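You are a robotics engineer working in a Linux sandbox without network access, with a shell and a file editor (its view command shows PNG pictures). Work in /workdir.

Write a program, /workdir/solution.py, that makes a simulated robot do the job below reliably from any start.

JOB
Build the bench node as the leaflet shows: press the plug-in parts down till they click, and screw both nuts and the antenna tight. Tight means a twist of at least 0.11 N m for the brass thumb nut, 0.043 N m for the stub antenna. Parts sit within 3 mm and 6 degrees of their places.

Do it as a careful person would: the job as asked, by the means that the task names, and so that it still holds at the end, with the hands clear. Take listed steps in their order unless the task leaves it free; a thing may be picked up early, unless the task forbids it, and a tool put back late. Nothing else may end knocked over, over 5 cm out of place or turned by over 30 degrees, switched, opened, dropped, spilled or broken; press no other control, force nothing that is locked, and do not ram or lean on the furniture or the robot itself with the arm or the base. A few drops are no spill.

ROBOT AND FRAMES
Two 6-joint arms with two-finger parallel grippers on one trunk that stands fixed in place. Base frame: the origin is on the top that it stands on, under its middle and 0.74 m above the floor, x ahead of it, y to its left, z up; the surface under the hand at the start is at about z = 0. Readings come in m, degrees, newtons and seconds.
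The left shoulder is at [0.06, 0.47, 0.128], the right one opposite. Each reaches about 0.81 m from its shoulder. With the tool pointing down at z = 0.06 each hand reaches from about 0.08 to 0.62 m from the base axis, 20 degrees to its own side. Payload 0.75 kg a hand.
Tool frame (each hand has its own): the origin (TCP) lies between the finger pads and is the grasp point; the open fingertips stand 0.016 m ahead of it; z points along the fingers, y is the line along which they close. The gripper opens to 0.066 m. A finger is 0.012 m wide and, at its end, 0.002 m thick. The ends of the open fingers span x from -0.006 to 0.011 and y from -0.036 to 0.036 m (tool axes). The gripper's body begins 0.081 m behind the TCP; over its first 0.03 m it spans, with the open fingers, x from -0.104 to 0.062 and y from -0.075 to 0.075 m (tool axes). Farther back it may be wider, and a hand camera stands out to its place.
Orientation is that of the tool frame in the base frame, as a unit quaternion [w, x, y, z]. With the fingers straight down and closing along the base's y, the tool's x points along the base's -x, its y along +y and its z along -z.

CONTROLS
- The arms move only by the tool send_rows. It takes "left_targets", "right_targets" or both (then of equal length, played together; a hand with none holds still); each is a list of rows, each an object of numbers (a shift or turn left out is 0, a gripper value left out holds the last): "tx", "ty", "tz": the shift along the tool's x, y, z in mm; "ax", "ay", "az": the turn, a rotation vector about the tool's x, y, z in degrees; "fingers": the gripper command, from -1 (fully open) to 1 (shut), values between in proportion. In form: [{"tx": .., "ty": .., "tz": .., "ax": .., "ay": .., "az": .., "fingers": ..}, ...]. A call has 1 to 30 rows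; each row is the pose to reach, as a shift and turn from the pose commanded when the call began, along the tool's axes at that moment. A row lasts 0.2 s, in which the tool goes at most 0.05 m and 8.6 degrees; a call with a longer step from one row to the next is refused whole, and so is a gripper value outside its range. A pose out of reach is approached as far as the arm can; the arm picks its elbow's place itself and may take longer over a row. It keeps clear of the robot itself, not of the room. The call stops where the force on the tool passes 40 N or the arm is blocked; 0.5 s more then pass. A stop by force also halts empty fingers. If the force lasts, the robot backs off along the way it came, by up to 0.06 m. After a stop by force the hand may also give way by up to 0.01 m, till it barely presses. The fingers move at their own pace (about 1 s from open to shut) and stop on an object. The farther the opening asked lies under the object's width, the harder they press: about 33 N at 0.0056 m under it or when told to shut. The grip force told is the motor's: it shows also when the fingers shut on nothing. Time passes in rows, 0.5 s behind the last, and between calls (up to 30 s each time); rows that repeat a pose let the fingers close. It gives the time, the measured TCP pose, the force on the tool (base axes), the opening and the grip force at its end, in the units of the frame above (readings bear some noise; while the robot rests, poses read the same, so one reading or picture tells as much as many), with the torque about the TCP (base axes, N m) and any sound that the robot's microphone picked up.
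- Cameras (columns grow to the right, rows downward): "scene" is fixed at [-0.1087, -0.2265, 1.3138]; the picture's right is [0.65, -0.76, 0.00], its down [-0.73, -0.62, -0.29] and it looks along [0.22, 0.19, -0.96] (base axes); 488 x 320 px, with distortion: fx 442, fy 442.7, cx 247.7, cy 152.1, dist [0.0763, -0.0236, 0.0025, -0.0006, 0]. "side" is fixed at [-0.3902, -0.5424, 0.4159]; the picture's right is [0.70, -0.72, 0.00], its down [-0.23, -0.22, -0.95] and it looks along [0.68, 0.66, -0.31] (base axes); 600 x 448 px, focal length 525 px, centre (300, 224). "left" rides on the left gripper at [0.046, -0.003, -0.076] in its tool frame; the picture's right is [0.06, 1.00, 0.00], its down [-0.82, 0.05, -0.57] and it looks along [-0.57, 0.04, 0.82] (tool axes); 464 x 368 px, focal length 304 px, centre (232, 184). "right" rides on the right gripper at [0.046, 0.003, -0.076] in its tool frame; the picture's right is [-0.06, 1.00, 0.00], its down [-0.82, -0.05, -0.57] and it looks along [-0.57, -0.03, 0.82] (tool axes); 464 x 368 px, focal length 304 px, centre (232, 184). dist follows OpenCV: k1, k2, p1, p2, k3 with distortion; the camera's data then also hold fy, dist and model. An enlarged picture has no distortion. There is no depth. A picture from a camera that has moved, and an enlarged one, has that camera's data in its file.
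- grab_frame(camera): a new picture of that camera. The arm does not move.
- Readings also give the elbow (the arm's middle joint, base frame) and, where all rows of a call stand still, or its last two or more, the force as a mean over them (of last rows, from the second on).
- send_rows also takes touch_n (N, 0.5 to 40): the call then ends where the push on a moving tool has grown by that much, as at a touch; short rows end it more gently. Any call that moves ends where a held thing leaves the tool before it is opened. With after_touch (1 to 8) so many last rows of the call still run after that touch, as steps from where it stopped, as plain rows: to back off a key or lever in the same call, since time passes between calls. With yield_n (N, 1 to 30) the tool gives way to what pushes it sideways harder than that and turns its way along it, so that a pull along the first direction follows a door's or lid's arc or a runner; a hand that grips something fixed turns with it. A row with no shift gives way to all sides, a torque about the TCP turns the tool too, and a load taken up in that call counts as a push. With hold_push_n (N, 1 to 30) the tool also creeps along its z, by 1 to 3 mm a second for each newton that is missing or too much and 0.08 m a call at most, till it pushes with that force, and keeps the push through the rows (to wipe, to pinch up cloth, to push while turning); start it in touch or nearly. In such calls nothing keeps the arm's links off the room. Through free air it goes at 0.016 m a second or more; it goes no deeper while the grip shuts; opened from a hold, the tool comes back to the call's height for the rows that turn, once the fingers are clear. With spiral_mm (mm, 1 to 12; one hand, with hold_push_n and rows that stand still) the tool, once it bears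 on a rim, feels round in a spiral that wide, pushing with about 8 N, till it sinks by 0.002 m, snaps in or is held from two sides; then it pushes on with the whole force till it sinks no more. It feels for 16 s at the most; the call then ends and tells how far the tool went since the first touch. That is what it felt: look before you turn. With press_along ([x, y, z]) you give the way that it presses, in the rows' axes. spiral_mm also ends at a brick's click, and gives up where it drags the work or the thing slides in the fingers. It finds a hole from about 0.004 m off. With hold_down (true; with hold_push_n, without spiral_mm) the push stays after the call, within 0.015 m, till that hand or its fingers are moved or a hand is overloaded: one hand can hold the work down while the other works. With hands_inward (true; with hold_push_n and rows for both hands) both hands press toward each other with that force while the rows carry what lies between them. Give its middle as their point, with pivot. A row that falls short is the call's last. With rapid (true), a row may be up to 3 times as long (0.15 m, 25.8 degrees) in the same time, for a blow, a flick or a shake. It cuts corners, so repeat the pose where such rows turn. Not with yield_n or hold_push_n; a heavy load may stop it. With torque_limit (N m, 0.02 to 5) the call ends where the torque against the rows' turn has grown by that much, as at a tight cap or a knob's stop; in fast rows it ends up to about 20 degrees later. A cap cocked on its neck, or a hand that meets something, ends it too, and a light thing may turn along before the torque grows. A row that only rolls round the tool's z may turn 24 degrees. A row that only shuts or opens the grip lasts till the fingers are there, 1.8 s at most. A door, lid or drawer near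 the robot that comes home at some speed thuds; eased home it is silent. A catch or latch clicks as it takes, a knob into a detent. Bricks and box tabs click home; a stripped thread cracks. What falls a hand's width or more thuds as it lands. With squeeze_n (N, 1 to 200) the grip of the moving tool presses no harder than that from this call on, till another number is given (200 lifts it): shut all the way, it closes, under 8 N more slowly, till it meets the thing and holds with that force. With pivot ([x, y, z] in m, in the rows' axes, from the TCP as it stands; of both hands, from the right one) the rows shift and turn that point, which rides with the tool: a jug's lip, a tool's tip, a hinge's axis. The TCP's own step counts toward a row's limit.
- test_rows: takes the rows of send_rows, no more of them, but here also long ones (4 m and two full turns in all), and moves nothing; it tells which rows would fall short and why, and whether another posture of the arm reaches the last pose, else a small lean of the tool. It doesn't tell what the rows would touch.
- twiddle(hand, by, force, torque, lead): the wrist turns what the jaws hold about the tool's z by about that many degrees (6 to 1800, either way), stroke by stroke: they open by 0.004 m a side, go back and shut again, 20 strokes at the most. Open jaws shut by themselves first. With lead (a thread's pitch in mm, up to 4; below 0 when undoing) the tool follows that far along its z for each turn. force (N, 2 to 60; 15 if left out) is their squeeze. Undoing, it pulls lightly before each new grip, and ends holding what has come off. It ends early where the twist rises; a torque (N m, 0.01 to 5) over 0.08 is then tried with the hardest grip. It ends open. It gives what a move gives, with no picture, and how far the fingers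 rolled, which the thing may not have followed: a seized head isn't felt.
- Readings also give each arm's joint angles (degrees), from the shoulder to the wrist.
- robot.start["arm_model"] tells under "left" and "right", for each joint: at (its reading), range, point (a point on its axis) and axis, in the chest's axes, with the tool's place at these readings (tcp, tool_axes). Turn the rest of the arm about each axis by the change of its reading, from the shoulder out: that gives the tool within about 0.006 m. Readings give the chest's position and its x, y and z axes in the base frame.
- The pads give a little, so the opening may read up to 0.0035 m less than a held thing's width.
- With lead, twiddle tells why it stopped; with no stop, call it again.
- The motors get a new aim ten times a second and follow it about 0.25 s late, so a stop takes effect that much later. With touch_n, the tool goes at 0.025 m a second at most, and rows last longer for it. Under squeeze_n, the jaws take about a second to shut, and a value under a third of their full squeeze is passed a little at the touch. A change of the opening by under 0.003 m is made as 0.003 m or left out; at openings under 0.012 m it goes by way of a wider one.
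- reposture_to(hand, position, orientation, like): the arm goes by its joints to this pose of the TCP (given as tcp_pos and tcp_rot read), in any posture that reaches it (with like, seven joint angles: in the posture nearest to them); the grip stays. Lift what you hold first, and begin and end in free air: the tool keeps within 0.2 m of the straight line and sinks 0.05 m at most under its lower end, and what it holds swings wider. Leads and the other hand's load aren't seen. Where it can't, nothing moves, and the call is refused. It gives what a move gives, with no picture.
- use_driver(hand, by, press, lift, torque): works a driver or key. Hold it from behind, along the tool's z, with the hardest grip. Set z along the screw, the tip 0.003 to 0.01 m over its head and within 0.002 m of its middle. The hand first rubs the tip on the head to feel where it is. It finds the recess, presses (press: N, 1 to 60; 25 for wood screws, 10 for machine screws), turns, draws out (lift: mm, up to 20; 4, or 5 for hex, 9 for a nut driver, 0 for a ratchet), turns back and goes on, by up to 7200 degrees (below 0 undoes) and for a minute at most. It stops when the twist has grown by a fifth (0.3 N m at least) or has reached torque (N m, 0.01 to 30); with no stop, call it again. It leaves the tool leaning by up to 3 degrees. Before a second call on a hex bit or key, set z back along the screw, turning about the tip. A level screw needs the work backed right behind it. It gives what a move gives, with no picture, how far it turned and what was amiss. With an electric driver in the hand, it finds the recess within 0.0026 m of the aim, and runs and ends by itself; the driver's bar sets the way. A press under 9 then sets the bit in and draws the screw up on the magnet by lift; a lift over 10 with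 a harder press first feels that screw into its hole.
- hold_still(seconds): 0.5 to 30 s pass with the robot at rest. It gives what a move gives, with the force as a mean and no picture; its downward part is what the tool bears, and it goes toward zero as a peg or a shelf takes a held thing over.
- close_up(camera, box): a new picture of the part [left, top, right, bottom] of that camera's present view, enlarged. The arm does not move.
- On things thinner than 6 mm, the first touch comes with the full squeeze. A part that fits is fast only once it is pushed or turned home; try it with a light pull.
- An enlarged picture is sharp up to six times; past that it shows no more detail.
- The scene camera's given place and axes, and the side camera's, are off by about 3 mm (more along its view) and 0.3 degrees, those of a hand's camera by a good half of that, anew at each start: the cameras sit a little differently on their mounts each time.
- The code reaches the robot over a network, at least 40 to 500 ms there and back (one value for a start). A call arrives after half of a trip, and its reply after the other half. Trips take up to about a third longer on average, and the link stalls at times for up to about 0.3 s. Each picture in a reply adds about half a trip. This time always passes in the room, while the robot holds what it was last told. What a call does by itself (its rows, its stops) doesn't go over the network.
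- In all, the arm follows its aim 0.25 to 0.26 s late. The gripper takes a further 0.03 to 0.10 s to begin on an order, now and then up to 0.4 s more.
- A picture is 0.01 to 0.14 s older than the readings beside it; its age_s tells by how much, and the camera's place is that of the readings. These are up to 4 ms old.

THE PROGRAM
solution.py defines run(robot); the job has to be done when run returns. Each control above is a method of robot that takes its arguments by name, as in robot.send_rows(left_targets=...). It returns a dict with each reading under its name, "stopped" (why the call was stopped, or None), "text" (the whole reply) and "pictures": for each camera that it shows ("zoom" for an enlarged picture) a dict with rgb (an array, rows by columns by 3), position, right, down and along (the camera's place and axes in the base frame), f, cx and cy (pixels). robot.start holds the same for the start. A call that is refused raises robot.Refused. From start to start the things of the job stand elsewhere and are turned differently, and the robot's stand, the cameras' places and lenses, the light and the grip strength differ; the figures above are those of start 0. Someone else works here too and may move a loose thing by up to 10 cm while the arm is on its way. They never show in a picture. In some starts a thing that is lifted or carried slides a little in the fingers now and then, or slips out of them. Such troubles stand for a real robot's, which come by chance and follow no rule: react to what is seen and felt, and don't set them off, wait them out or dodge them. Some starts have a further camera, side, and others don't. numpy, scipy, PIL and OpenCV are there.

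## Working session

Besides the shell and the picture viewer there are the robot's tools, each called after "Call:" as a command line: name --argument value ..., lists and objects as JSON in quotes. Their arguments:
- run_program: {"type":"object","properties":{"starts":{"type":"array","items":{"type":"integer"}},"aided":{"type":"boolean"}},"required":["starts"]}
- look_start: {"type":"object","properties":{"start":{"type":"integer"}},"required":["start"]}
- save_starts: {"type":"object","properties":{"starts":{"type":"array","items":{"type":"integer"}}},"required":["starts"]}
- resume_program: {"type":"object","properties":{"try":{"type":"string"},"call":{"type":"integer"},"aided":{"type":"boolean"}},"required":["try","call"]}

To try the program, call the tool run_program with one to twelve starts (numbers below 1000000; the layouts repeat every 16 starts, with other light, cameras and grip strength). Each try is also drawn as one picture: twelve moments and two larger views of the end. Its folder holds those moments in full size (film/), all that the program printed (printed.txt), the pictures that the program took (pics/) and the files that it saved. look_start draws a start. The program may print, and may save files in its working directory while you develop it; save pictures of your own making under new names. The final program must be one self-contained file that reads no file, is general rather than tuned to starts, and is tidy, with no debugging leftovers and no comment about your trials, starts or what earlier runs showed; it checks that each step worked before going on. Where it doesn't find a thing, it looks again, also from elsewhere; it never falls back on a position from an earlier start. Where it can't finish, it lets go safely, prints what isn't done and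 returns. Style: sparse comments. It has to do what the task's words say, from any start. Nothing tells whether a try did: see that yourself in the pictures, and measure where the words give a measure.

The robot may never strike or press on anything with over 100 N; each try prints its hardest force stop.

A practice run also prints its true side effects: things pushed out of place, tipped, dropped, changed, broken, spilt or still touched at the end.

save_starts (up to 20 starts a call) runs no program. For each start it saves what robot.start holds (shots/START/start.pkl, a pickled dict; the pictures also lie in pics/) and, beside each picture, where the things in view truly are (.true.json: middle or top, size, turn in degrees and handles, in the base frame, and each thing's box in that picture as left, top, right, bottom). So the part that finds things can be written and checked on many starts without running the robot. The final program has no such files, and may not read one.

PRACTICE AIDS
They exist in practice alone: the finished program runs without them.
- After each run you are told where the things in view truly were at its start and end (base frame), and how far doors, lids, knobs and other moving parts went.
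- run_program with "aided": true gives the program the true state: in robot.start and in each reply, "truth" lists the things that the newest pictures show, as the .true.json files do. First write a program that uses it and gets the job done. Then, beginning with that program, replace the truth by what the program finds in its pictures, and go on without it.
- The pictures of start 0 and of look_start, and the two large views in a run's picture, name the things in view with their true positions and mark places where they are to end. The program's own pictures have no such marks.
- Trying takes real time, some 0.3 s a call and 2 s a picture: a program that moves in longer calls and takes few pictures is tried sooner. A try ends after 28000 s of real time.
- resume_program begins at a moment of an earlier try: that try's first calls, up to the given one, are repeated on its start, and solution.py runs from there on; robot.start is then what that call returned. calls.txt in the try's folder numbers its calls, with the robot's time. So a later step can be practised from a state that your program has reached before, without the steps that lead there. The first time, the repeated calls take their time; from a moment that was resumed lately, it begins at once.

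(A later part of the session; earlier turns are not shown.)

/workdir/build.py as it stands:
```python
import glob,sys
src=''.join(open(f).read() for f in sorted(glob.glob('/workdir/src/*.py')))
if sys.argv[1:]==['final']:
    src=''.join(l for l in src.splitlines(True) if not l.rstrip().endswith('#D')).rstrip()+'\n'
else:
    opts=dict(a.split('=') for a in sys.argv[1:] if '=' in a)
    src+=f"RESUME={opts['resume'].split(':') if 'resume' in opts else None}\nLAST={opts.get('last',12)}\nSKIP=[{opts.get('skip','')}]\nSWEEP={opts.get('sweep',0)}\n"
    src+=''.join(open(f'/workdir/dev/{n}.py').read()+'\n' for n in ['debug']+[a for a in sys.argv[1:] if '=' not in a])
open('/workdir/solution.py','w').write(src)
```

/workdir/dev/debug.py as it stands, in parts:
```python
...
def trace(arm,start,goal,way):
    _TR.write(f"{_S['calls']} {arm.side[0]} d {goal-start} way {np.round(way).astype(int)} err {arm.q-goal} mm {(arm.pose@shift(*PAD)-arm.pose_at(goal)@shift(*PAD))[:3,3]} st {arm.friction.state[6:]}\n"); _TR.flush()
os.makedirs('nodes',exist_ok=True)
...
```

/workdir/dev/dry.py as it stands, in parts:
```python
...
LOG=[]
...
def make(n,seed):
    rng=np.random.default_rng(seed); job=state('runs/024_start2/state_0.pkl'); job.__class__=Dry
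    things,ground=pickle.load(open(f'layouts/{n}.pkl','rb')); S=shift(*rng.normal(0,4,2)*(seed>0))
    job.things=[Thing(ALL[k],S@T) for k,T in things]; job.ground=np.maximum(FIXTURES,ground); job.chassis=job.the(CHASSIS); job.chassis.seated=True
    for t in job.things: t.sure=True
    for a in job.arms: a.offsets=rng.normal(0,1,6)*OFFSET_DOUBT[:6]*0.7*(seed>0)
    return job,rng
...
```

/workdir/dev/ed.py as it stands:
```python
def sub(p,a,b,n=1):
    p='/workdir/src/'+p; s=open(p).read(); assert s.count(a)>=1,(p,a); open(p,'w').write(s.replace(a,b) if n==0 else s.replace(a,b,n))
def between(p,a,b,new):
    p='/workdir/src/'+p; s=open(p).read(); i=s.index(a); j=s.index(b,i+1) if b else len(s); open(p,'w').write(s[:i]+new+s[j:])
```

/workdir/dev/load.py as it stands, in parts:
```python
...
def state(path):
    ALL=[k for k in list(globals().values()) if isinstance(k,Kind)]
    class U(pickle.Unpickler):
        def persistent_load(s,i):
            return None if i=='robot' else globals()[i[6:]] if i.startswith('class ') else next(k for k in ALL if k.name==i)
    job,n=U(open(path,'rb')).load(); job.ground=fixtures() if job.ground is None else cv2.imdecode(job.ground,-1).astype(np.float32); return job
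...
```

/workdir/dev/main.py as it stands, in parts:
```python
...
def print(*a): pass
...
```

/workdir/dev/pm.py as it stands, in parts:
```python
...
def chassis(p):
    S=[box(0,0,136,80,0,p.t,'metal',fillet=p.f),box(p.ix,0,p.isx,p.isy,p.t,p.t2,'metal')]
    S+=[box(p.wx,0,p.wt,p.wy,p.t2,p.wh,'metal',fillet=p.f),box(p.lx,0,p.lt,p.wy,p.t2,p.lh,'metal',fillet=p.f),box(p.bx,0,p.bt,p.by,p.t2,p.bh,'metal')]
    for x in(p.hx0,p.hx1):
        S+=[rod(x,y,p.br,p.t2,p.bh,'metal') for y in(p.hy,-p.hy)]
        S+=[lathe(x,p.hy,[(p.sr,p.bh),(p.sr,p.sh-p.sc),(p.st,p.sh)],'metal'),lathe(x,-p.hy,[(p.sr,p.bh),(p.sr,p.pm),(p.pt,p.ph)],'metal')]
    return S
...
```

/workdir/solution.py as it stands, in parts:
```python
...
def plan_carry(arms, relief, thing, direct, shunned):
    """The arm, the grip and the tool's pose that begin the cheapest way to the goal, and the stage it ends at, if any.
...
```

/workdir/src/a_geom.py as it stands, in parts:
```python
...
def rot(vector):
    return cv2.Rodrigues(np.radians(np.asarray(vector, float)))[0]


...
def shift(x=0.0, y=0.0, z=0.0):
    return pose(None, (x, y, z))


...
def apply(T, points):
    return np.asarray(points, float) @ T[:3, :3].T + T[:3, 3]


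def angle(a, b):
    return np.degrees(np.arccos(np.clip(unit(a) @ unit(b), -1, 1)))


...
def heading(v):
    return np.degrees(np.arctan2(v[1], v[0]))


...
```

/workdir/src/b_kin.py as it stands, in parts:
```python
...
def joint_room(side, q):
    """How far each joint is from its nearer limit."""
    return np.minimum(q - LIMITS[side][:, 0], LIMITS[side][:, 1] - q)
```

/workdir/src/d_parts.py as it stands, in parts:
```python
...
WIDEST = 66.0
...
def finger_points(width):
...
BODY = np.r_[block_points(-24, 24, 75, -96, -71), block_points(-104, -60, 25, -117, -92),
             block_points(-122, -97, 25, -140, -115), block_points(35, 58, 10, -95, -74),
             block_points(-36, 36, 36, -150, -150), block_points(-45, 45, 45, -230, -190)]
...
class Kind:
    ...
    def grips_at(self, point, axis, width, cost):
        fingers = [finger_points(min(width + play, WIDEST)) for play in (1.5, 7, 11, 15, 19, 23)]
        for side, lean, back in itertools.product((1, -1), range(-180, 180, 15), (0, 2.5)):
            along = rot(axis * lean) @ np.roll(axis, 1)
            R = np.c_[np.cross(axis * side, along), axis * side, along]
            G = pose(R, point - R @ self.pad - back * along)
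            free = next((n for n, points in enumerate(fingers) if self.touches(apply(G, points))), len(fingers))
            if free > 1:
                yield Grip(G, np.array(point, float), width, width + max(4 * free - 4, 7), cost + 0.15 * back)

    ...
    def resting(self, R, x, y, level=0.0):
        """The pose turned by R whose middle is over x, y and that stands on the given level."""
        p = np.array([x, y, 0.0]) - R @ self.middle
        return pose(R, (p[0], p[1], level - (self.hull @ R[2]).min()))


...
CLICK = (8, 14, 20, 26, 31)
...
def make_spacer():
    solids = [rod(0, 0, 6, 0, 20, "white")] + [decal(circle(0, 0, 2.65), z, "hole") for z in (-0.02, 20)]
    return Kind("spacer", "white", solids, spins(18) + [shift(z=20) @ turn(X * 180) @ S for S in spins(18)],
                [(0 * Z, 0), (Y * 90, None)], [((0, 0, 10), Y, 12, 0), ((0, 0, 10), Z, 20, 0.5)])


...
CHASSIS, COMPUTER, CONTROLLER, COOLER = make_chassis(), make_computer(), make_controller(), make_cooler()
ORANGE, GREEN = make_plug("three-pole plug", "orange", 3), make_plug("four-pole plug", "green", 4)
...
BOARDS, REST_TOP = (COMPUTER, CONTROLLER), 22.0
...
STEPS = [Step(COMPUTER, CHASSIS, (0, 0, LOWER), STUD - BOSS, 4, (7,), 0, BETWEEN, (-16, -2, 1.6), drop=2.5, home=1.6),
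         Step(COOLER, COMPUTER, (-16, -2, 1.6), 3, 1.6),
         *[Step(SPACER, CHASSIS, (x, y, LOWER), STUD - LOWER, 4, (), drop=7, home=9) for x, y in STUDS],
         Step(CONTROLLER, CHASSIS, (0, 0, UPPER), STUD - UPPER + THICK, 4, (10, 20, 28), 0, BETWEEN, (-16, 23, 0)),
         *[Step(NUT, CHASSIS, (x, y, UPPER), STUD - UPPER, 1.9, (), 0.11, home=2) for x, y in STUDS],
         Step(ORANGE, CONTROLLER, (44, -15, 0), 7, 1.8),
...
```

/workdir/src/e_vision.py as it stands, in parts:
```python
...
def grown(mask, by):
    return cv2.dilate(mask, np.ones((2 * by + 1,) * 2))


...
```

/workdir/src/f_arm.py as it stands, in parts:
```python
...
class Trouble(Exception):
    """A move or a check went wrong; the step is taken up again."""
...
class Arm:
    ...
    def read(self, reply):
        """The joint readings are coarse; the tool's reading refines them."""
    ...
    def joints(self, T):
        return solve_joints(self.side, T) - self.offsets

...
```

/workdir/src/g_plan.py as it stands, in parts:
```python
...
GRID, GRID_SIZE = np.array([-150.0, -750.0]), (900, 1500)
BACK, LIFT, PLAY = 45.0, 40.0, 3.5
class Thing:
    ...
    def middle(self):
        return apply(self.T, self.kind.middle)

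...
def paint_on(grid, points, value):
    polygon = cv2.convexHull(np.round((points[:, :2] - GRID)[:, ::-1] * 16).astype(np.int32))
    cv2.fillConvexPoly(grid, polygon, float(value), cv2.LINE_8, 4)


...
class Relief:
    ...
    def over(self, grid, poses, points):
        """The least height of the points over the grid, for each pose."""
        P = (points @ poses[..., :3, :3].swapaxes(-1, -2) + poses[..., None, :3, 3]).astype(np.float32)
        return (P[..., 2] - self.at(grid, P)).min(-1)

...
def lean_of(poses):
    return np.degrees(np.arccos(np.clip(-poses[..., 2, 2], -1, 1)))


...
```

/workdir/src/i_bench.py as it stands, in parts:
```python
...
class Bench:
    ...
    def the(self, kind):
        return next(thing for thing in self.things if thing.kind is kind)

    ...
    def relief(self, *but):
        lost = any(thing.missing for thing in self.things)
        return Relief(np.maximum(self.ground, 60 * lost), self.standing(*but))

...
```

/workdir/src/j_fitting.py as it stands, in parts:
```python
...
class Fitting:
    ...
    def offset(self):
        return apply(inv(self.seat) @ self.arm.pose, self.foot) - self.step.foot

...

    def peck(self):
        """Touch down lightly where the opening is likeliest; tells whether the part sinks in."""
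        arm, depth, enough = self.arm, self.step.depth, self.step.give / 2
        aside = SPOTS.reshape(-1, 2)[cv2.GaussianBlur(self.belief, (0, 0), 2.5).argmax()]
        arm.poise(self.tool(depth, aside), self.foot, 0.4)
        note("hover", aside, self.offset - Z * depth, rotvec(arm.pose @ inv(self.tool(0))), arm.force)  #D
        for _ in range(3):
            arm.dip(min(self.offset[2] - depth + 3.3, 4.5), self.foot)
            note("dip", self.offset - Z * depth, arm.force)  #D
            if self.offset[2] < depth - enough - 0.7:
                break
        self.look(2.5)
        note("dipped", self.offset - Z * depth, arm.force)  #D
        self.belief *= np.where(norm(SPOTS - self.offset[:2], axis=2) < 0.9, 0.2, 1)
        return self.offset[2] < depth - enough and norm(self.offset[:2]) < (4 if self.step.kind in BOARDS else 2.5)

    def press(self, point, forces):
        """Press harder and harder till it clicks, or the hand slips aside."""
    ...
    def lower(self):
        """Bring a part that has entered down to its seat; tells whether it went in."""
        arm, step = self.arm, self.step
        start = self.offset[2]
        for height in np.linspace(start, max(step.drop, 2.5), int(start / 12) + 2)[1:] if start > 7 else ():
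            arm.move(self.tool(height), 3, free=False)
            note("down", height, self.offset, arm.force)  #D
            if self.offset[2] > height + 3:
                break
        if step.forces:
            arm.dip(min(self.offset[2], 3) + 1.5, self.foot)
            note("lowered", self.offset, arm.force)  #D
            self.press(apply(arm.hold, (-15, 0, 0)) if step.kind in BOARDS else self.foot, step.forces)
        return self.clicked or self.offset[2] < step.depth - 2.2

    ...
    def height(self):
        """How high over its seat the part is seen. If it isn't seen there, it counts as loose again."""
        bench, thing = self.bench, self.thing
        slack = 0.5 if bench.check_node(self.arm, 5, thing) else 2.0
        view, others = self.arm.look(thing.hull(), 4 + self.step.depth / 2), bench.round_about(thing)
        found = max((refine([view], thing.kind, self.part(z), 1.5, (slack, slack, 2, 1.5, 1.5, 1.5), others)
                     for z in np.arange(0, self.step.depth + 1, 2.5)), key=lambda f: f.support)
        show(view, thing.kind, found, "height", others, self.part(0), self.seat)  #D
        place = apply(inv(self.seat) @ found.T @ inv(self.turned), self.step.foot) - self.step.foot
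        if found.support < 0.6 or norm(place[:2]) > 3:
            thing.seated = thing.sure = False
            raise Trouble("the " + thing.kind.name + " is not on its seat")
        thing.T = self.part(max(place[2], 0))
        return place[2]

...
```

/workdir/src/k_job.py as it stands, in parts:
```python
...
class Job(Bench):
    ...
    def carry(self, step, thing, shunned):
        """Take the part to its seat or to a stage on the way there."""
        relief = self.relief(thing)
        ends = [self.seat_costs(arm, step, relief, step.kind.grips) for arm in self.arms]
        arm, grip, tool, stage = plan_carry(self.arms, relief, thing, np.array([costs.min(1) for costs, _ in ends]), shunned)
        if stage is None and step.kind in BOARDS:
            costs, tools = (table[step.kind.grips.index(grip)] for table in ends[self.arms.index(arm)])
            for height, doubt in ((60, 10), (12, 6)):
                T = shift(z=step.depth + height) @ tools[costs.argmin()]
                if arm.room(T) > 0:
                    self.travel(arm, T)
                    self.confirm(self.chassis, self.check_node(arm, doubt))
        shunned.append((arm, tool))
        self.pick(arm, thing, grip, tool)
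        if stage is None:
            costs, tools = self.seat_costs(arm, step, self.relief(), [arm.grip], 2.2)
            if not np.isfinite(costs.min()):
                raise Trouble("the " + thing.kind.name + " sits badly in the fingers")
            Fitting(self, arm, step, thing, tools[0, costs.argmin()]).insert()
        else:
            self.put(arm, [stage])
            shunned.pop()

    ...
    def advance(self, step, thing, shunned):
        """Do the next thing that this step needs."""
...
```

```bash
cd /workdir && cat > /tmp/a.py <<'E'
exec(open('/workdir/dev/dry.py').read().split("if __name__")[0])
def why(job,th):
    kind=th.kind; relief=job.relief(th)
    print('==',kind.name,th.middle,th.T[2,:3],'heading y',heading(th.T[:3,1]))
    for arm in job.arms:
        rows=[]
        for g in kind.grips:
            for S in kind.symmetry:
                T=th.T@S@g.G
                if T[2,2]<-0.48 and abs(T[2,1])<0.45:
                    room=np.min([joint_room(arm.side,arm.joints(U)) for U in (T,T@shift(z=-BACK),shift(z=LIFT)@T)],0)
                    fingers=np.r_[finger_points(min(g.width+7,WIDEST)),finger_points(g.width)[:36]]
                    rows.append((min(room.min()-1,relief.over(relief.far,T,BODY)-5,relief.over(relief.near,T,fingers)-0.9),g.width,lean_of(T),room.argmin(),room.min(),relief.over(relief.far,T,BODY),relief.over(relief.near,T,fingers)))
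        for r in sorted(rows,reverse=True)[:6]: print(arm.side,np.array(r))
    return job
job,_=make(4,0); why(job,job.the(ORANGE))
print([(g.width,round(angle(g.G[:3,2],-X)),g.cost) for g in ORANGE.grips if g.width==22])
E
python3 /tmp/a.py
```

```text
== three-pole plug [100.41 -57.34   6.41] [1. 0. 0.] heading y -178.8565883731165
right [ 1.13 22.   30.14  0.    5.88 12.07  2.03]
right [ 0.58 22.   30.14  0.    5.25 29.93  1.48]
right [-1.03 22.   30.14  0.    5.73  9.9  -0.13]
right [-1.55 22.   15.14  0.   -0.55 43.35  2.84]
right [-1.58 22.   30.14  0.    5.09 27.76 -0.68]
right [-1.64 22.   15.14  0.   -0.64 40.94  0.43]
left [ 0.94 22.   30.14  0.    1.94 12.07  2.03]
left [ 0.42 22.   30.14  0.    1.42 29.93  1.48]
left [-1.03 22.   30.14  0.    1.82  9.9  -0.13]
left [-1.58 22.   30.14  0.    1.29 27.76 -0.68]
left [-4.35 22.   15.14  0.   -3.35 43.35  2.84]
left [-4.42 22.   15.14  0.   -3.42 40.94  0.43]
[(22, 0, 0.3), (22, 0, 0.675), (22, 15, 0.3), (22, 15, 0.675), (22, 30, 0.3), (22, 30, 0.675), (22, 45, 0.3), (22, 45, 0.675), (22, 60, 0.3), (22, 60, 0.675), (22, 75, 0.3), (22, 75, 0.675), (22, 90, 0.3), (22, 90, 0.675), (22, 105, 0.3), (22, 105, 0.675), (22, 120, 0.3), (22, 120, 0.675), (22, 135, 0.3), (22, 135, 0.675), (22, 150, 0.3), (22, 150, 0.675), (22, 165, 0.3), (22, 165, 0.675), (22, 180, 0.3), (22, 180, 0.675), (22, 165, 0.3), (22, 165, 0.675), (22, 150, 0.3), (22, 150, 0.675), (22, 135, 0.3), (22, 135, 0.675), (22, 120, 0.3), (22, 120, 0.675), (22, 105, 0.3), (22, 105, 0.675), (22, 90, 0.3), (22, 90, 0.675), (22, 75, 0.3), (22, 75, 0.675), (22, 60, 0.3), (22, 60, 0.675), (22, 45, 0.3), (22, 45, 0.675), (22, 30, 0.3), (22, 30, 0.675), (22, 15, 0.3), (22, 15, 0.675), (22, 0, 0.3), (22, 0, 0.675), (22, 15, 0.3), (22, 15, 0.675), (22, 30, 0.3), (22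, 30, 0.675), (22, 45, 0.3), (22, 45, 0.675), (22, 60, 0.3), (22, 60, 0.675), (22, 75, 0.3), (22, 75, 0.675), (22, 90, 0.3), (22, 90, 0.675), (22, 105, 0.3), (22, 105, 0.675), (22, 120, 0.3), (22, 120, 0.675), (22, 135, 0.3), (22, 135, 0.675), (22, 150, 0.3), (22, 150, 0.675), (22, 165, 0.3), (22, 165, 0.675), (22, 180, 0.3), (22, 180, 0.675), (22, 165, 0.3), (22, 165, 0.675), (22, 150, 0.3), (22, 150, 0.675), (22, 135, 0.3), (22, 135, 0.675), (22, 120, 0.3), (22, 120, 0.675), (22, 105, 0.3), (22, 105, 0.675), (22, 90, 0.3), (22, 90, 0.675), (22, 75, 0.3), (22, 75, 0.675), (22, 60, 0.3), (22, 60, 0.675), (22, 45, 0.3), (22, 45, 0.675), (22, 30, 0.3), (22, 30, 0.675), (22, 15, 0.3), (22, 15, 0.675)]
```

```bash
cd /workdir && sed -i '$d' /tmp/a.py && sed -i '$d' /tmp/a.py && cat >> /tmp/a.py <<'E'
job=state('runs/024_start4/state_7.pkl'); why(job,job.the(ORANGE)); why(job,job.the(GREEN))
E
python3 /tmp/a.py
```

```text
== three-pole plug [ 97.98 -57.92   6.49] [1. 0. 0.] heading y -179.4426828505767
right [-1.61 22.   30.17  0.    4.91  3.39  1.55]
right [-1.94 22.   15.17  0.   -0.94 29.21  2.91]
right [-2.03 22.   15.17  0.   -1.03 26.8   0.5 ]
right [-2.34 22.   30.17  0.    5.55  2.66  2.1 ]
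right [-3.77 22.   30.17  0.    4.75  1.23 -0.61]
right [-4.5  22.   30.17  0.    5.39  0.5  -0.06]
left [-1.61 22.   30.17  0.    0.63  3.39  1.55]
left [-2.34 22.   30.17  0.    1.16  2.66  2.1 ]
left [-3.77 22.   30.17  0.    0.51  1.23 -0.61]
left [-4.5  22.   30.17  0.    1.03  0.5  -0.06]
left [-5.12 22.   15.17  0.   -4.12 29.21  2.91]
left [-5.18 22.   15.17  0.   -4.18 26.8   0.5 ]
== four-pole plug [80.41 17.68  6.35] [ 1. -0. -0.] heading y 25.255851931446756
right [-0.28 22.   45.11  2.    0.72 29.13  0.68]
right [-1.99 22.   45.11  0.    1.45 27.37 -1.09]
right [-2.52 22.   30.11  0.   -1.52 21.93  1.97]
right [-2.63 22.   30.11  0.   -1.63 19.77 -0.2 ]
right [-8.12 22.   60.11  2.   -7.12  2.26  0.32]
right [-8.12 22.   60.11  2.   -7.12  1.02 -0.92]
left [ 0.91 22.   30.11  0.    1.91 21.93  1.97]
left [-0.22 22.   45.11  0.    7.25 29.13  0.68]
left [-1.1  22.   30.11  0.    1.74 19.77 -0.2 ]
left [-1.99 22.   45.11  0.    7.   27.37 -1.09]
left [-2.74 22.   60.11  0.   11.96  2.26  0.32]
left [-3.98 22.   60.11  0.   11.66  1.02 -0.92]
```

```bash
cd /workdir && python3 - <<'E'
exec(open('/workdir/dev/ed.py').read())
sub('d_parts.py','range(-180, 180, 15)','np.arange(-180, 180, 7.5)')
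E
cat > dev/dry2.py <<'E'
exec(open('/workdir/dev/dry.py').read().split("if __name__")[0])
mode=sys.argv[1]
for arg in sys.argv[2:]:
    n,seed=map(int,arg.split(':')); job,rng=make(n,seed); out=[]; t0=time.time()
    for step in STEPS:
        thing=next(t for t in job.things if t.kind is step.kind and not t.fast); LOG.clear(); sh=[]
        relief=job.relief(thing); k=thing.kind
        if mode!='none' and not (k is COMPUTER and mode=='move'):
          for _ in range(100):
            if mode=='move':
                at=thing.middle+rot(Z*rng.uniform(0,360))@X*rng.uniform(30,100); R=rot(Z*rng.uniform(-40,40))@thing.T[:3,:3]
            else:
                at=thing.middle+(job.chassis.middle-thing.middle)*rng.uniform(0,1)+rng.normal(0,30,3); R=rot(Z*rng.uniform(0,360))@k.lies[rng.integers(len(k.lies))][0]
            T=k.resting(R,*at[:2]); m=np.zeros(GRID_SIZE,np.float32); paint_on(m,apply(T,k.hull),1)
            if 30<at[0]<470 and (relief.heights*grown(m,8 if mode=='move' else 1)).max()==0: thing.T=T; break
        try:
            for _ in range(8):
                job.advance(step,thing,sh)
                if thing.fast: break
            else: raise Trouble('loops')
            pl=[l for l in LOG if l[0] in('plan','drag')]
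            out.append(''.join('D' if l[0]=='drag' else l[2][0].upper() if l[1]=='chassis' else l[2][0] for l in pl))
        except Trouble as e:
            out.append(f'{step.kind.name[:4]}:FAIL({str(e)[:9]}) at {thing.middle.round()} up {thing.T[2,:3].round(1)}')
            for a in job.arms: a.load=None
            thing.T=job.the(step.base).T@step.seat; thing.seated=thing.fast=True
    print(arg,f'{time.time()-t0:.0f}s',job.chassis.T[:2,3].round(),' '.join(out),flush=True)
E
export OMP_NUM_THREADS=1 OPENBLAS_NUM_THREADS=1; python3 dev/dry2.py none {0..15}:1 {0..15}:2 > /tmp/l1.txt 2>&1 & python3 dev/dry2.py move {0..15}:1 {0..15}:2 > /tmp/l2.txt 2>&1; wait; grep -c . /tmp/l1.txt; grep FAIL /tmp/l1.txt; echo; grep FAIL /tmp/l2.txt; head -3 /tmp/l1.txt
```

```text
32

3:1 6s [ 200. -165.] Rr lr lr r r r r rrr rr radi:FAIL(no grip t) at [  37. -299.   10.] up [ 0. -0.  1.] r r
4:1 4s [227. -74.] l l r r r r r thre:FAIL(no grip t) at [  53. -118.    6.] up [1. 0. 0.] llr r rr r
7:2 5s [ 215. -120.] Rr l r r r r lr thre:FAIL(no grip t) at [  51. -161.    6.] up [1. 0. 0.] llr r r r
8:2 5s [231. -92.] r lr r r l r rr thre:FAIL(no grip t) at [ 74. -34.   6.] up [ 1. -0. -0.] rrr r r r
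0:1 6s [194. 266.] l l l l l rl rl rl rl l l rl
1:1 4s [258. -93.] r r l r ll r r rrr rrr r r r
2:1 5s [257. -30.] l ll r r ll rr r rr rr r r r
```

```bash
cd /workdir && export OMP_NUM_THREADS=1 OPENBLAS_NUM_THREADS=1; python3 dev/dry2.py drop {0..15}:1 > /tmp/l1.txt 2>&1 & python3 dev/dry2.py drop {0..15}:2 > /tmp/l2.txt 2>&1; wait; cat /tmp/l1.txt /tmp/l2.txt | grep -o -E "[a-z]+:FAIL[^u]*up \[[^]]*\]" | sort | cut -c1-100; cat /tmp/l1.txt /tmp/l2.txt | grep -c FAIL
```

```text
comp:FAIL(no grip t) at [ 188. -168.   52.] up [-1.  0.  0.]
comp:FAIL(no grip t) at [ 245. -292.   52.] up [-1.  0.  0.]
comp:FAIL(no grip t) at [ 325. -281.   52.] up [-1.  0.  0.]
comp:FAIL(no grip t) at [ 329. -236.   52.] up [-1.  0.  0.]
comp:FAIL(no grip t) at [162. -14.  52.] up [-1.  0.  0.]
comp:FAIL(no grip t) at [185.  73.  52.] up [-1.  0.  0.]
comp:FAIL(no grip t) at [200. -84.  52.] up [-1.  0.  0.]
comp:FAIL(no grip t) at [209. 186.  52.] up [-1.  0.  0.]
spac:FAIL(no grip t) at [ 124. -252.    6.] up [-1.  0.  0.]
spac:FAIL(no grip t) at [ 163. -180.    6.] up [-1.  0.  0.]
spac:FAIL(no grip t) at [ 193. -176.    6.] up [-1.  0.  0.]
spac:FAIL(no grip t) at [ 376. -249.    6.] up [-1.  0.  0.]
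spac:FAIL(no grip t) at [199. 186.   6.] up [-1.  0.  0.]
13
```

```bash
cd /workdir && python3 - <<'E'
exec(open('/workdir/dev/ed.py').read())
sub('d_parts.py','[(0 * Z, 0), (Y * 90, None)], [((0, 0, 10), Y, 12, 0)','[(0 * Z, 0), (Y * 90, 1.5)], [((0, 0, 10), Y, 12, 0)')
sub('j_fitting.py','''    def peck(self):
        """Touch down lightly where the opening is likeliest; tells whether the part sinks in."""
        arm, depth, enough = self.arm, self.step.depth, self.step.give / 2
''','''    def peck(self, enough):
        """Touch down lightly where the opening is likeliest; tells whether the part sinks in by enough."""
        arm, depth = self.arm, self.step.depth
''')
sub('j_fitting.py','if self.offset[2] < depth - enough - 0.7:','if self.offset[2] < depth - self.step.give / 2 - 0.7:')
sub('j_fitting.py','''        for _ in range(8):
            thing.seated = self.peck()
''','''        for n in range(8):
            thing.seated = self.peck(max(0.4 - 0.3 * n, -0.3) if self.step.forces is CLICK else self.step.give / 2)
''')
sub('j_fitting.py','''            self.press(apply(arm.hold, (-15, 0, 0)) if step.kind in BOARDS else self.foot, step.forces)
''','''            point = apply(arm.hold, (-15, 0, 0)) if step.kind in BOARDS else self.foot
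            self.press(point, step.forces[:2])
            if step.forces[2:] and not self.clicked and self.offset[2] < step.depth - 1.2:
                self.press(point, step.forces[2:])
''')
sub('k_job.py','''        arm, grip, tool, stage = plan_carry(self.arms, relief, thing, np.array([costs.min(1) for costs, _ in ends]), shunned)
''','''        thing.sure = False
        arm, grip, tool, stage = plan_carry(self.arms, relief, thing, np.array([costs.min(1) for costs, _ in ends]), shunned)
''')
E
python3 - <<'E'
p='/workdir/dev/debug.py'; s=open(p).read()
s=s.replace("{arm.side[0]} d {goal-start}","{arm.side[0]} q {arm.q.round()} d {goal-start}")
open(p,'w').write(s)
E
python3 build.py main && python3 -c "import ast;ast.parse(open('solution.py').read())"; rm -rf runs/00* runs/01[0-8]*
```

```text
(no output)
```

Call:
run_program --starts '[0,1,3,4,6,7,8,10,11,12,13,14]'

```text
start 0: the program ran to its end; ended at 1928 s after 861 calls; force stops 0; side effects: none; picture: runs/025_start0/film.png
truly, at the start (base frame, m): node chassis middle [0.186, 0.263, 0.021], turned 28.0 degrees; computer board middle [0.255, 0.019, 0.031], turned -84.0 degrees; controller board middle [0.345, 0.203, 0.008], turned -153.0 degrees; nylon spacer middle [0.194, -0.054, 0.01], turned -73.0 degrees; nylon spacer middle [0.262, 0.125, 0.01], turned -107.0 degrees; chip cooler middle [0.442, 0.116, 0.008], turned -161.0 degrees; brass thumb nut middle [0.257, -0.292, 0.008], turned 80.0 degrees; brass thumb nut middle [0.358, -0.102, 0.016], turned -81.0 degrees; four-pole plug middle [0.315, -0.246, 0.006], turned -124.0 degrees; three-pole plug middle [0.174, 0.061, 0.006], turned 102.0 degrees; radio module middle [0.423, -0.058, 0.01], turned 108.0 degrees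; clip-in fan middle [0.271, -0.121, 0.01], turned 102.0 degrees; stub antenna middle [0.348, -0.184, 0.033], turned 88.0 degrees; board rest middle [0.335, 0.08, 0.011], turned -90.0 degrees; peg block middle [0.35, -0.106, 0.008], turned -92.0 degrees; board rest middle [0.255, 0.024, 0.011], turned -84.0 degrees
truly, at the end (base frame, m): node chassis middle [0.171, 0.282, 0.021], turned 12.0 degrees; computer board middle [0.172, 0.282, 0.022], turned 12.0 degrees; controller board middle [0.172, 0.282, 0.032], turned 12.0 degrees; nylon spacer middle [0.132, 0.25, 0.025], turned -89.0 degrees; nylon spacer middle [0.189, 0.263, 0.025], turned -36.0 degrees; chip cooler middle [0.156, 0.276, 0.024], turned -168.0 degrees; brass thumb nut middle [0.132, 0.251, 0.044], turned 174.0 degrees; brass thumb nut middle [0.189, 0.263, 0.044], turned 73.0 degrees; four-pole plug middle [0.212, 0.304, 0.047], turned 12.0 degrees; three-pole plug middle [0.218, 0.277, 0.047], turned 12.0 degrees; radio module middle [0.188, 0.299, 0.046], turned 11.0 degrees; clip-in fan middle [0.156, 0.284, 0.046], turned 12.0 degrees; stub antenna middle [0.123, 0.292, 0.066], turned -87.0 degrees; knurled nut middle [0.235, 0.444, 0.019], turned 90.0 degrees; knurled nut middle [0.235, 0.396, 0.019], turned 90.0 degrees; grey fuse carrier middle [0.275, 0.52, 0.013], turned -84.0 degrees

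start 1: the simulator could not run this start; take another

start 3: the program ran to its end; ended at 4149 s after 2007 calls; force stops 0; side effects: none; picture: runs/025_start3/film.png
truly, at the start (base frame, m): node chassis middle [0.162, -0.159, 0.021], turned -84.0 degrees; computer board middle [0.262, 0.055, 0.031], turned -88.0 degrees; controller board middle [0.131, 0.005, 0.008], turned 126.0 degrees; nylon spacer middle [0.194, 0.187, 0.01], turned 146.0 degrees; nylon spacer middle [0.43, -0.248, 0.01], turned -127.0 degrees; chip cooler middle [0.414, 0.085, 0.008], turned -106.0 degrees; brass thumb nut middle [0.4, -0.059, 0.008], turned 155.0 degrees; brass thumb nut middle [0.265, -0.041, 0.008], turned 83.0 degrees; four-pole plug middle [0.402, 0.019, 0.006], turned 79.0 degrees; three-pole plug middle [0.31, -0.325, 0.006], turned 62.0 degrees; radio module middle [0.123, -0.311, 0.01], turned -108.0 degrees; clip-in fan middle [0.45, -0.091, 0.01], turned -8.0 degrees; stub antenna middle [0.348, -0.211, 0.033], turned 87.0 degrees; board rest middle [0.262, 0.061, 0.011], turned -88.0 degrees; board rest middle [0.335, 0.08, 0.011], turned -90.0 degrees; peg block middle [0.351, -0.133, 0.008], turned -93.0 degrees
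truly, at the end (base frame, m): node chassis middle [0.155, -0.204, 0.021], turned -45.0 degrees; computer board middle [0.155, -0.205, 0.022], turned -45.0 degrees; controller board middle [0.155, -0.204, 0.032], turned -45.0 degrees; nylon spacer middle [0.107, -0.188, 0.025], turned -88.0 degrees; nylon spacer middle [0.149, -0.229, 0.025], turned -93.0 degrees; chip cooler middle [0.142, -0.195, 0.024], turned -45.0 degrees; brass thumb nut middle [0.107, -0.187, 0.044], turned -84.0 degrees; brass thumb nut middle [0.148, -0.229, 0.044], turned -17.0 degrees; four-pole plug middle [0.195, -0.227, 0.047], turned -45.0 degrees; three-pole plug middle [0.175, -0.246, 0.048], turned -46.0 degrees; radio module middle [0.177, -0.209, 0.046], turned -46.0 degrees; clip-in fan middle [0.251, -0.066, 0.01], turned -120.0 degrees; stub antenna middle [0.348, -0.211, 0.033], turned 87.0 degrees; knurled nut middle [0.235, 0.396, 0.019], turned 90.0 degrees; purple fuse carrier middle [0.331, 0.52, 0.013], turned -99.0 degrees; locking bar middle [0.315, 0.38, 0.006], turned -90.0 degrees

start 4: the program ran to its end; ended at 2174 s after 911 calls; force stops 0; side effects: none; picture: runs/025_start4/film.png
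truly, at the start (base frame, m): node chassis middle [0.222, -0.076, 0.021], turned -179.0 degrees; computer board middle [0.239, 0.109, 0.031], turned -109.0 degrees; controller board middle [0.438, 0.095, 0.008], turned 115.0 degrees; nylon spacer middle [0.191, -0.228, 0.01], turned -79.0 degrees; nylon spacer middle [0.261, -0.339, 0.01], turned 33.0 degrees; chip cooler middle [0.456, -0.005, 0.008], turned -7.0 degrees; brass thumb nut middle [0.392, -0.211, 0.008], turned -33.0 degrees; brass thumb nut middle [0.236, -0.239, 0.008], turned -118.0 degrees; four-pole plug middle [0.078, 0.019, 0.006], turned -65.0 degrees; three-pole plug middle [0.096, -0.057, 0.006], turned 90.0 degrees; radio module middle [0.236, -0.196, 0.01], turned 19.0 degrees; clip-in fan middle [0.07, -0.195, 0.01], turned 45.0 degrees; stub antenna middle [0.327, -0.2, 0.033], turned 88.0 degrees; grey fuse carrier middle [0.275, 0.52, 0.013], turned -84.0 degrees; locking bar middle [0.315, 0.38, 0.006], turned -90.0 degrees; knurled nut middle [0.235, 0.444, 0.019], turned 90.0 degrees
truly, at the end (base frame, m): node chassis middle [0.218, -0.086, 0.021], turned 180.0 degrees; computer board middle [0.218, -0.086, 0.022], turned -180.0 degrees; controller board middle [0.218, -0.085, 0.032], turned 180.0 degrees; nylon spacer middle [0.205, -0.064, 0.025], turned 1.0 degrees; nylon spacer middle [0.263, -0.064, 0.025], turned -25.0 degrees; chip cooler middle [0.234, -0.084, 0.024], turned 0.0 degrees; brass thumb nut middle [0.205, -0.064, 0.044], turned -103.0 degrees; brass thumb nut middle [0.263, -0.064, 0.044], turned 99.0 degrees; four-pole plug middle [0.174, -0.098, 0.048], turned -180.0 degrees; three-pole plug middle [0.174, -0.07, 0.047], turned 180.0 degrees; radio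 module middle [0.199, -0.098, 0.046], turned -180.0 degrees; clip-in fan middle [0.233, -0.09, 0.046], turned -180.0 degrees; stub antenna middle [0.263, -0.105, 0.066], turned -106.0 degrees; knurled nut middle [0.235, 0.444, 0.019], turned 90.0 degrees; grey fuse carrier middle [0.275, 0.52, 0.013], turned -84.0 degrees; locking bar middle [0.315, 0.38, 0.006], turned -90.0 degrees

start 6: the program ran to its end; ended at 2370 s after 1056 calls; force stops 0; side effects: none; picture: runs/025_start6/film.png
truly, at the start (base frame, m): node chassis middle [0.212, -0.133, 0.021], turned 166.0 degrees; computer board middle [0.234, 0.035, 0.031], turned -110.0 degrees; controller board middle [0.412, 0.086, 0.008], turned -105.0 degrees; nylon spacer middle [0.403, -0.058, 0.01], turned -76.0 degrees; nylon spacer middle [0.336, 0.128, 0.01], turned -73.0 degrees; chip cooler middle [0.471, -0.096, 0.008], turned 102.0 degrees; brass thumb nut middle [0.18, -0.254, 0.008], turned -148.0 degrees; brass thumb nut middle [0.102, -0.039, 0.008], turned -7.0 degrees; four-pole plug middle [0.367, -0.417, 0.006], turned 6.0 degrees; three-pole plug middle [0.403, -0.094, 0.006], turned -9.0 degrees; radio module middle [0.376, -0.335, 0.01], turned -172.0 degrees; clip-in fan middle [0.116, -0.309, 0.01], turned 110.0 degrees; stub antenna middle [0.336, -0.236, 0.033], turned 93.0 degrees; board rest middle [0.335, 0.03, 0.011], turned -90.0 degrees; board rest middle [0.236, 0.04, 0.011], turned -110.0 degrees; peg block middle [0.332, -0.158, 0.008], turned -87.0 degrees
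truly, at the end (base frame, m): node chassis middle [0.208, -0.156, 0.021], turned 149.0 degrees; computer board middle [0.208, -0.156, 0.022], turned 149.0 degrees; controller board middle [0.208, -0.156, 0.032], turned 149.0 degrees; nylon spacer middle [0.209, -0.131, 0.025], turned -8.0 degrees; nylon spacer middle [0.259, -0.161, 0.025], turned -27.0 degrees; chip cooler middle [0.223, -0.163, 0.024], turned -31.0 degrees; brass thumb nut middle [0.209, -0.13, 0.044], turned 155.0 degrees; brass thumb nut middle [0.258, -0.161, 0.044], turned 68.0 degrees; four-pole plug middle [0.164, -0.145, 0.047], turned 148.0 degrees; three-pole plug middle [0.178, -0.121, 0.047], turned 149.0 degrees; radio module middle [0.185, -0.158, 0.046], turned 149.0 degrees; clip-in fan middle [0.218, -0.168, 0.046], turned 149.0 degrees; stub antenna middle [0.236, -0.197, 0.066], turned -127.0 degrees; grey fuse carrier middle [0.275, 0.47, 0.013], turned -84.0 degrees; purple fuse carrier middle [0.331, 0.47, 0.013], turned -99.0 degrees; knurled nut middle [0.235, 0.394, 0.019], turned 90.0 degrees

start 7: the program ran to its end; ended at 2045 s after 965 calls; force stops 0; side effects: none; picture: runs/025_start7/film.png
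truly, at the start (base frame, m): node chassis middle [0.183, -0.119, 0.021], turned -163.0 degrees; computer board middle [0.246, 0.049, 0.031], turned -85.0 degrees; controller board middle [0.364, 0.061, 0.016], turned 19.0 degrees; nylon spacer middle [0.286, -0.153, 0.01], turned -168.0 degrees; nylon spacer middle [0.41, -0.032, 0.01], turned 80.0 degrees; chip cooler middle [0.293, 0.18, 0.008], turned 103.0 degrees; brass thumb nut middle [0.428, 0.174, 0.008], turned 96.0 degrees; brass thumb nut middle [0.259, -0.23, 0.008], turned 121.0 degrees; four-pole plug middle [0.17, 0.089, 0.006], turned -10.0 degrees; three-pole plug middle [0.067, -0.189, 0.006], turned 93.0 degrees; radio module middle [0.159, -0.02, 0.01], turned 19.0 degrees; clip-in fan middle [0.342, -0.317, 0.01], turned 172.0 degrees; stub antenna middle [0.355, -0.196, 0.033], turned 89.0 degrees; board rest middle [0.246, 0.054, 0.011], turned -85.0 degrees; board rest middle [0.337, 0.082, 0.011], turned -114.0 degrees; peg block middle [0.356, -0.118, 0.008], turned -91.0 degrees
truly, at the end (base frame, m): node chassis middle [0.18, -0.12, 0.021], turned -143.0 degrees; computer board middle [0.18, -0.121, 0.022], turned -143.0 degrees; controller board middle [0.18, -0.12, 0.032], turned -143.0 degrees; nylon spacer middle [0.156, -0.111, 0.025], turned 147.0 degrees; nylon spacer middle [0.203, -0.076, 0.025], turned -63.0 degrees; chip cooler middle [0.192, -0.109, 0.024], turned 37.0 degrees; brass thumb nut middle [0.203, -0.075, 0.044], turned -55.0 degrees; brass thumb nut middle [0.157, -0.11, 0.044], turned -23.0 degrees; four-pole plug middle [0.152, -0.157, 0.047], turned -144.0 degrees; three-pole plug middle [0.135, -0.134, 0.047], turned -143.0 degrees; radio module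 middle [0.172, -0.142, 0.046], turned -143.0 degrees; clip-in fan middle [0.195, -0.115, 0.046], turned -143.0 degrees; stub antenna middle [0.228, -0.11, 0.066], turned 90.0 degrees; knurled nut middle [0.235, 0.444, 0.019], turned 90.0 degrees; knurled nut middle [0.235, 0.396, 0.019], turned 90.0 degrees; grey fuse carrier middle [0.275, 0.52, 0.013], turned -84.0 degrees

start 8: the program ran to its end; ended at 1903 s after 872 calls; force stops 0; side effects: none; picture: runs/025_start8/film.png
truly, at the start (base frame, m): node chassis middle [0.232, -0.089, 0.021], turned -94.0 degrees; computer board middle [0.251, 0.093, 0.031], turned -85.0 degrees; controller board middle [0.359, 0.206, 0.008], turned -161.0 degrees; nylon spacer middle [0.158, -0.187, 0.01], turned 175.0 degrees; nylon spacer middle [0.245, 0.01, 0.01], turned 45.0 degrees; chip cooler middle [0.081, 0.027, 0.008], turned 176.0 degrees; brass thumb nut middle [0.459, 0.019, 0.008], turned -10.0 degrees; brass thumb nut middle [0.345, -0.267, 0.008], turned -155.0 degrees; four-pole plug middle [0.145, -0.111, 0.006], turned 60.0 degrees; three-pole plug middle [0.063, -0.107, 0.006], turned -170.0 degrees; radio module middle [0.145, -0.064, 0.01], turned -44.0 degrees; clip-in fan middle [0.15, -0.272, 0.01], turned 139.0 degrees; stub antenna middle [0.338, -0.206, 0.033], turned 98.0 degrees; purple fuse carrier middle [0.331, 0.52, 0.013], turned -99.0 degrees; grey fuse carrier middle [0.275, 0.52, 0.013], turned -84.0 degrees; locking bar middle [0.315, 0.38, 0.006], turned -90.0 degrees
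truly, at the end (base frame, m): node chassis middle [0.218, -0.106, 0.021], turned -97.0 degrees; computer board middle [0.218, -0.106, 0.022], turned -98.0 degrees; controller board middle [0.218, -0.105, 0.032], turned -98.0 degrees; nylon spacer middle [0.195, -0.116, 0.025], turned 161.0 degrees; nylon spacer middle [0.202, -0.058, 0.025], turned 171.0 degrees; chip cooler middle [0.218, -0.09, 0.024], turned -98.0 degrees; brass thumb nut middle [0.194, -0.116, 0.044], turned -121.0 degrees; brass thumb nut middle [0.202, -0.058, 0.044], turned 91.0 degrees; four-pole plug middle [0.224, -0.151, 0.047], turned -98.0 degrees; three-pole plug middle [0.197, -0.147, 0.047], turned -98.0 degrees; radio module middle [0.228, -0.126, 0.046], turned -98.0 degrees; clip-in fan middle [0.225, -0.091, 0.046], turned -98.0 degrees; stub antenna middle [0.244, -0.063, 0.066], turned 99.0 degrees; knurled nut middle [0.235, 0.444, 0.019], turned 90.0 degrees; knurled nut middle [0.235, 0.396, 0.019], turned 90.0 degrees; locking bar middle [0.315, 0.38, 0.006], turned -90.0 degrees

start 10: the simulator could not run this start; take another

start 11: the simulator could not run this start; take another

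start 12: the simulator could not run this start; take another

start 13: the simulator could not run this start; take another

start 14: the simulator could not run this start; take another
```

```bash
cd /workdir; ls -d runs/025*; for s in 1 10 11 12 13 14; do echo "--- $s"; ls runs/025_start$s 2>/dev/null | tr '\n' ' '; tail -2 runs/025_start$s/log.txt 2>/dev/null | cut -c1-200; done; free -m; dmesg 2>/dev/null | tail -5; for s in 0 3 4 6 7 8; do echo "--- $s"; grep -E "TROUBLE|CRASH|GAVE UP|ALL DONE" runs/025_start$s/log.txt | cut -c1-160; grep -A14 CRASH runs/025_start$s/log.txt; done
```

```text
runs/025_start0
runs/025_start1
runs/025_start10
runs/025_start11
runs/025_start12
runs/025_start13
runs/025_start14
runs/025_start3
runs/025_start4
runs/025_start6
runs/025_start7
runs/025_start8
--- 1
dbg log.txt nodes pics printed.txt solution.py trace.txt [82 170s c9] sweep right 5.00 8.00
[88 176s c9] sweep left 2.00 3.00
--- 10
dbg log.txt nodes pics printed.txt solution.py trace.txt [89 171s c9] sweep right 2.00 2.00
[93 171s c22] found controller board 1.34 [451.82  17.78  10.18]
--- 11
dbg log.txt nodes pics printed.txt solution.py trace.txt [84 180s c10] sweep right 6.00 8.00
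[89 185s c10] sweep right 2.00 2.00
--- 12
dbg log.txt nodes pics printed.txt solution.py trace.txt [93 160s c12] sweep left 11.00 14.00
[99 167s c12] sweep right 3.00 3.00
--- 13
dbg log.txt nodes pics printed.txt solution.py trace.txt [69 153s c9] sweep right 12.00 30.00
[75 160s c9] sweep left 17.00 18.00
--- 14
dbg log.txt nodes pics printed.txt solution.py trace.txt [80 154s c9] sweep right 2.00 3.00
[84 154s c59] found controller board 1.49 [279.67 246.41   9.24]
               total        used        free      shared  buff/cache   available
Mem:            3984         349        3433          13         436        3634
Swap:              0           0           0
--- 0
[857 1916s c196] ALL DONE
--- 3
[617 1420s c186] TROUBLE the node is not where it was
[898 1996s c207] TROUBLE the fan found no way into its seat
[1030 2270s c217] TROUBLE the fan found no way into its seat
[1179 2570s c226] TROUBLE the fan found no way into its seat
[1306 2817s c233] TROUBLE the fan found no way into its seat
[1436 3072s c239] TROUBLE the fan found no way into its seat
[1541 3270s c246] TROUBLE the fan found no way into its seat
[1662 3512s c253] TROUBLE the fan found no way into its seat
[2005 4141s c272] GAVE UP fan
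--- 4
[146 335s c135] TROUBLE the cooler is not where it was
[908 2161s c205] ALL DONE
--- 6
[304 658s c155] TROUBLE stopped in row 21 (left hand): the held thing left the tool; the commanded pose is now the measured one
[505 1126s c185] TROUBLE stopped in row 9 (right hand): the held thing left the tool; the commanded pose is now the measured one
[917 2039s c226] TROUBLE the fingers missed the antenna
[923 2046s c227] TROUBLE the antenna is not on its seat
[1053 2358s c242] ALL DONE
--- 7
[837 1758s c208] TROUBLE the fan is not where it was
[962 2033s c230] ALL DONE
--- 8
[605 1323s c172] TROUBLE the fingers can't get down round the four-pole plug
[869 1892s c191] ALL DONE
```

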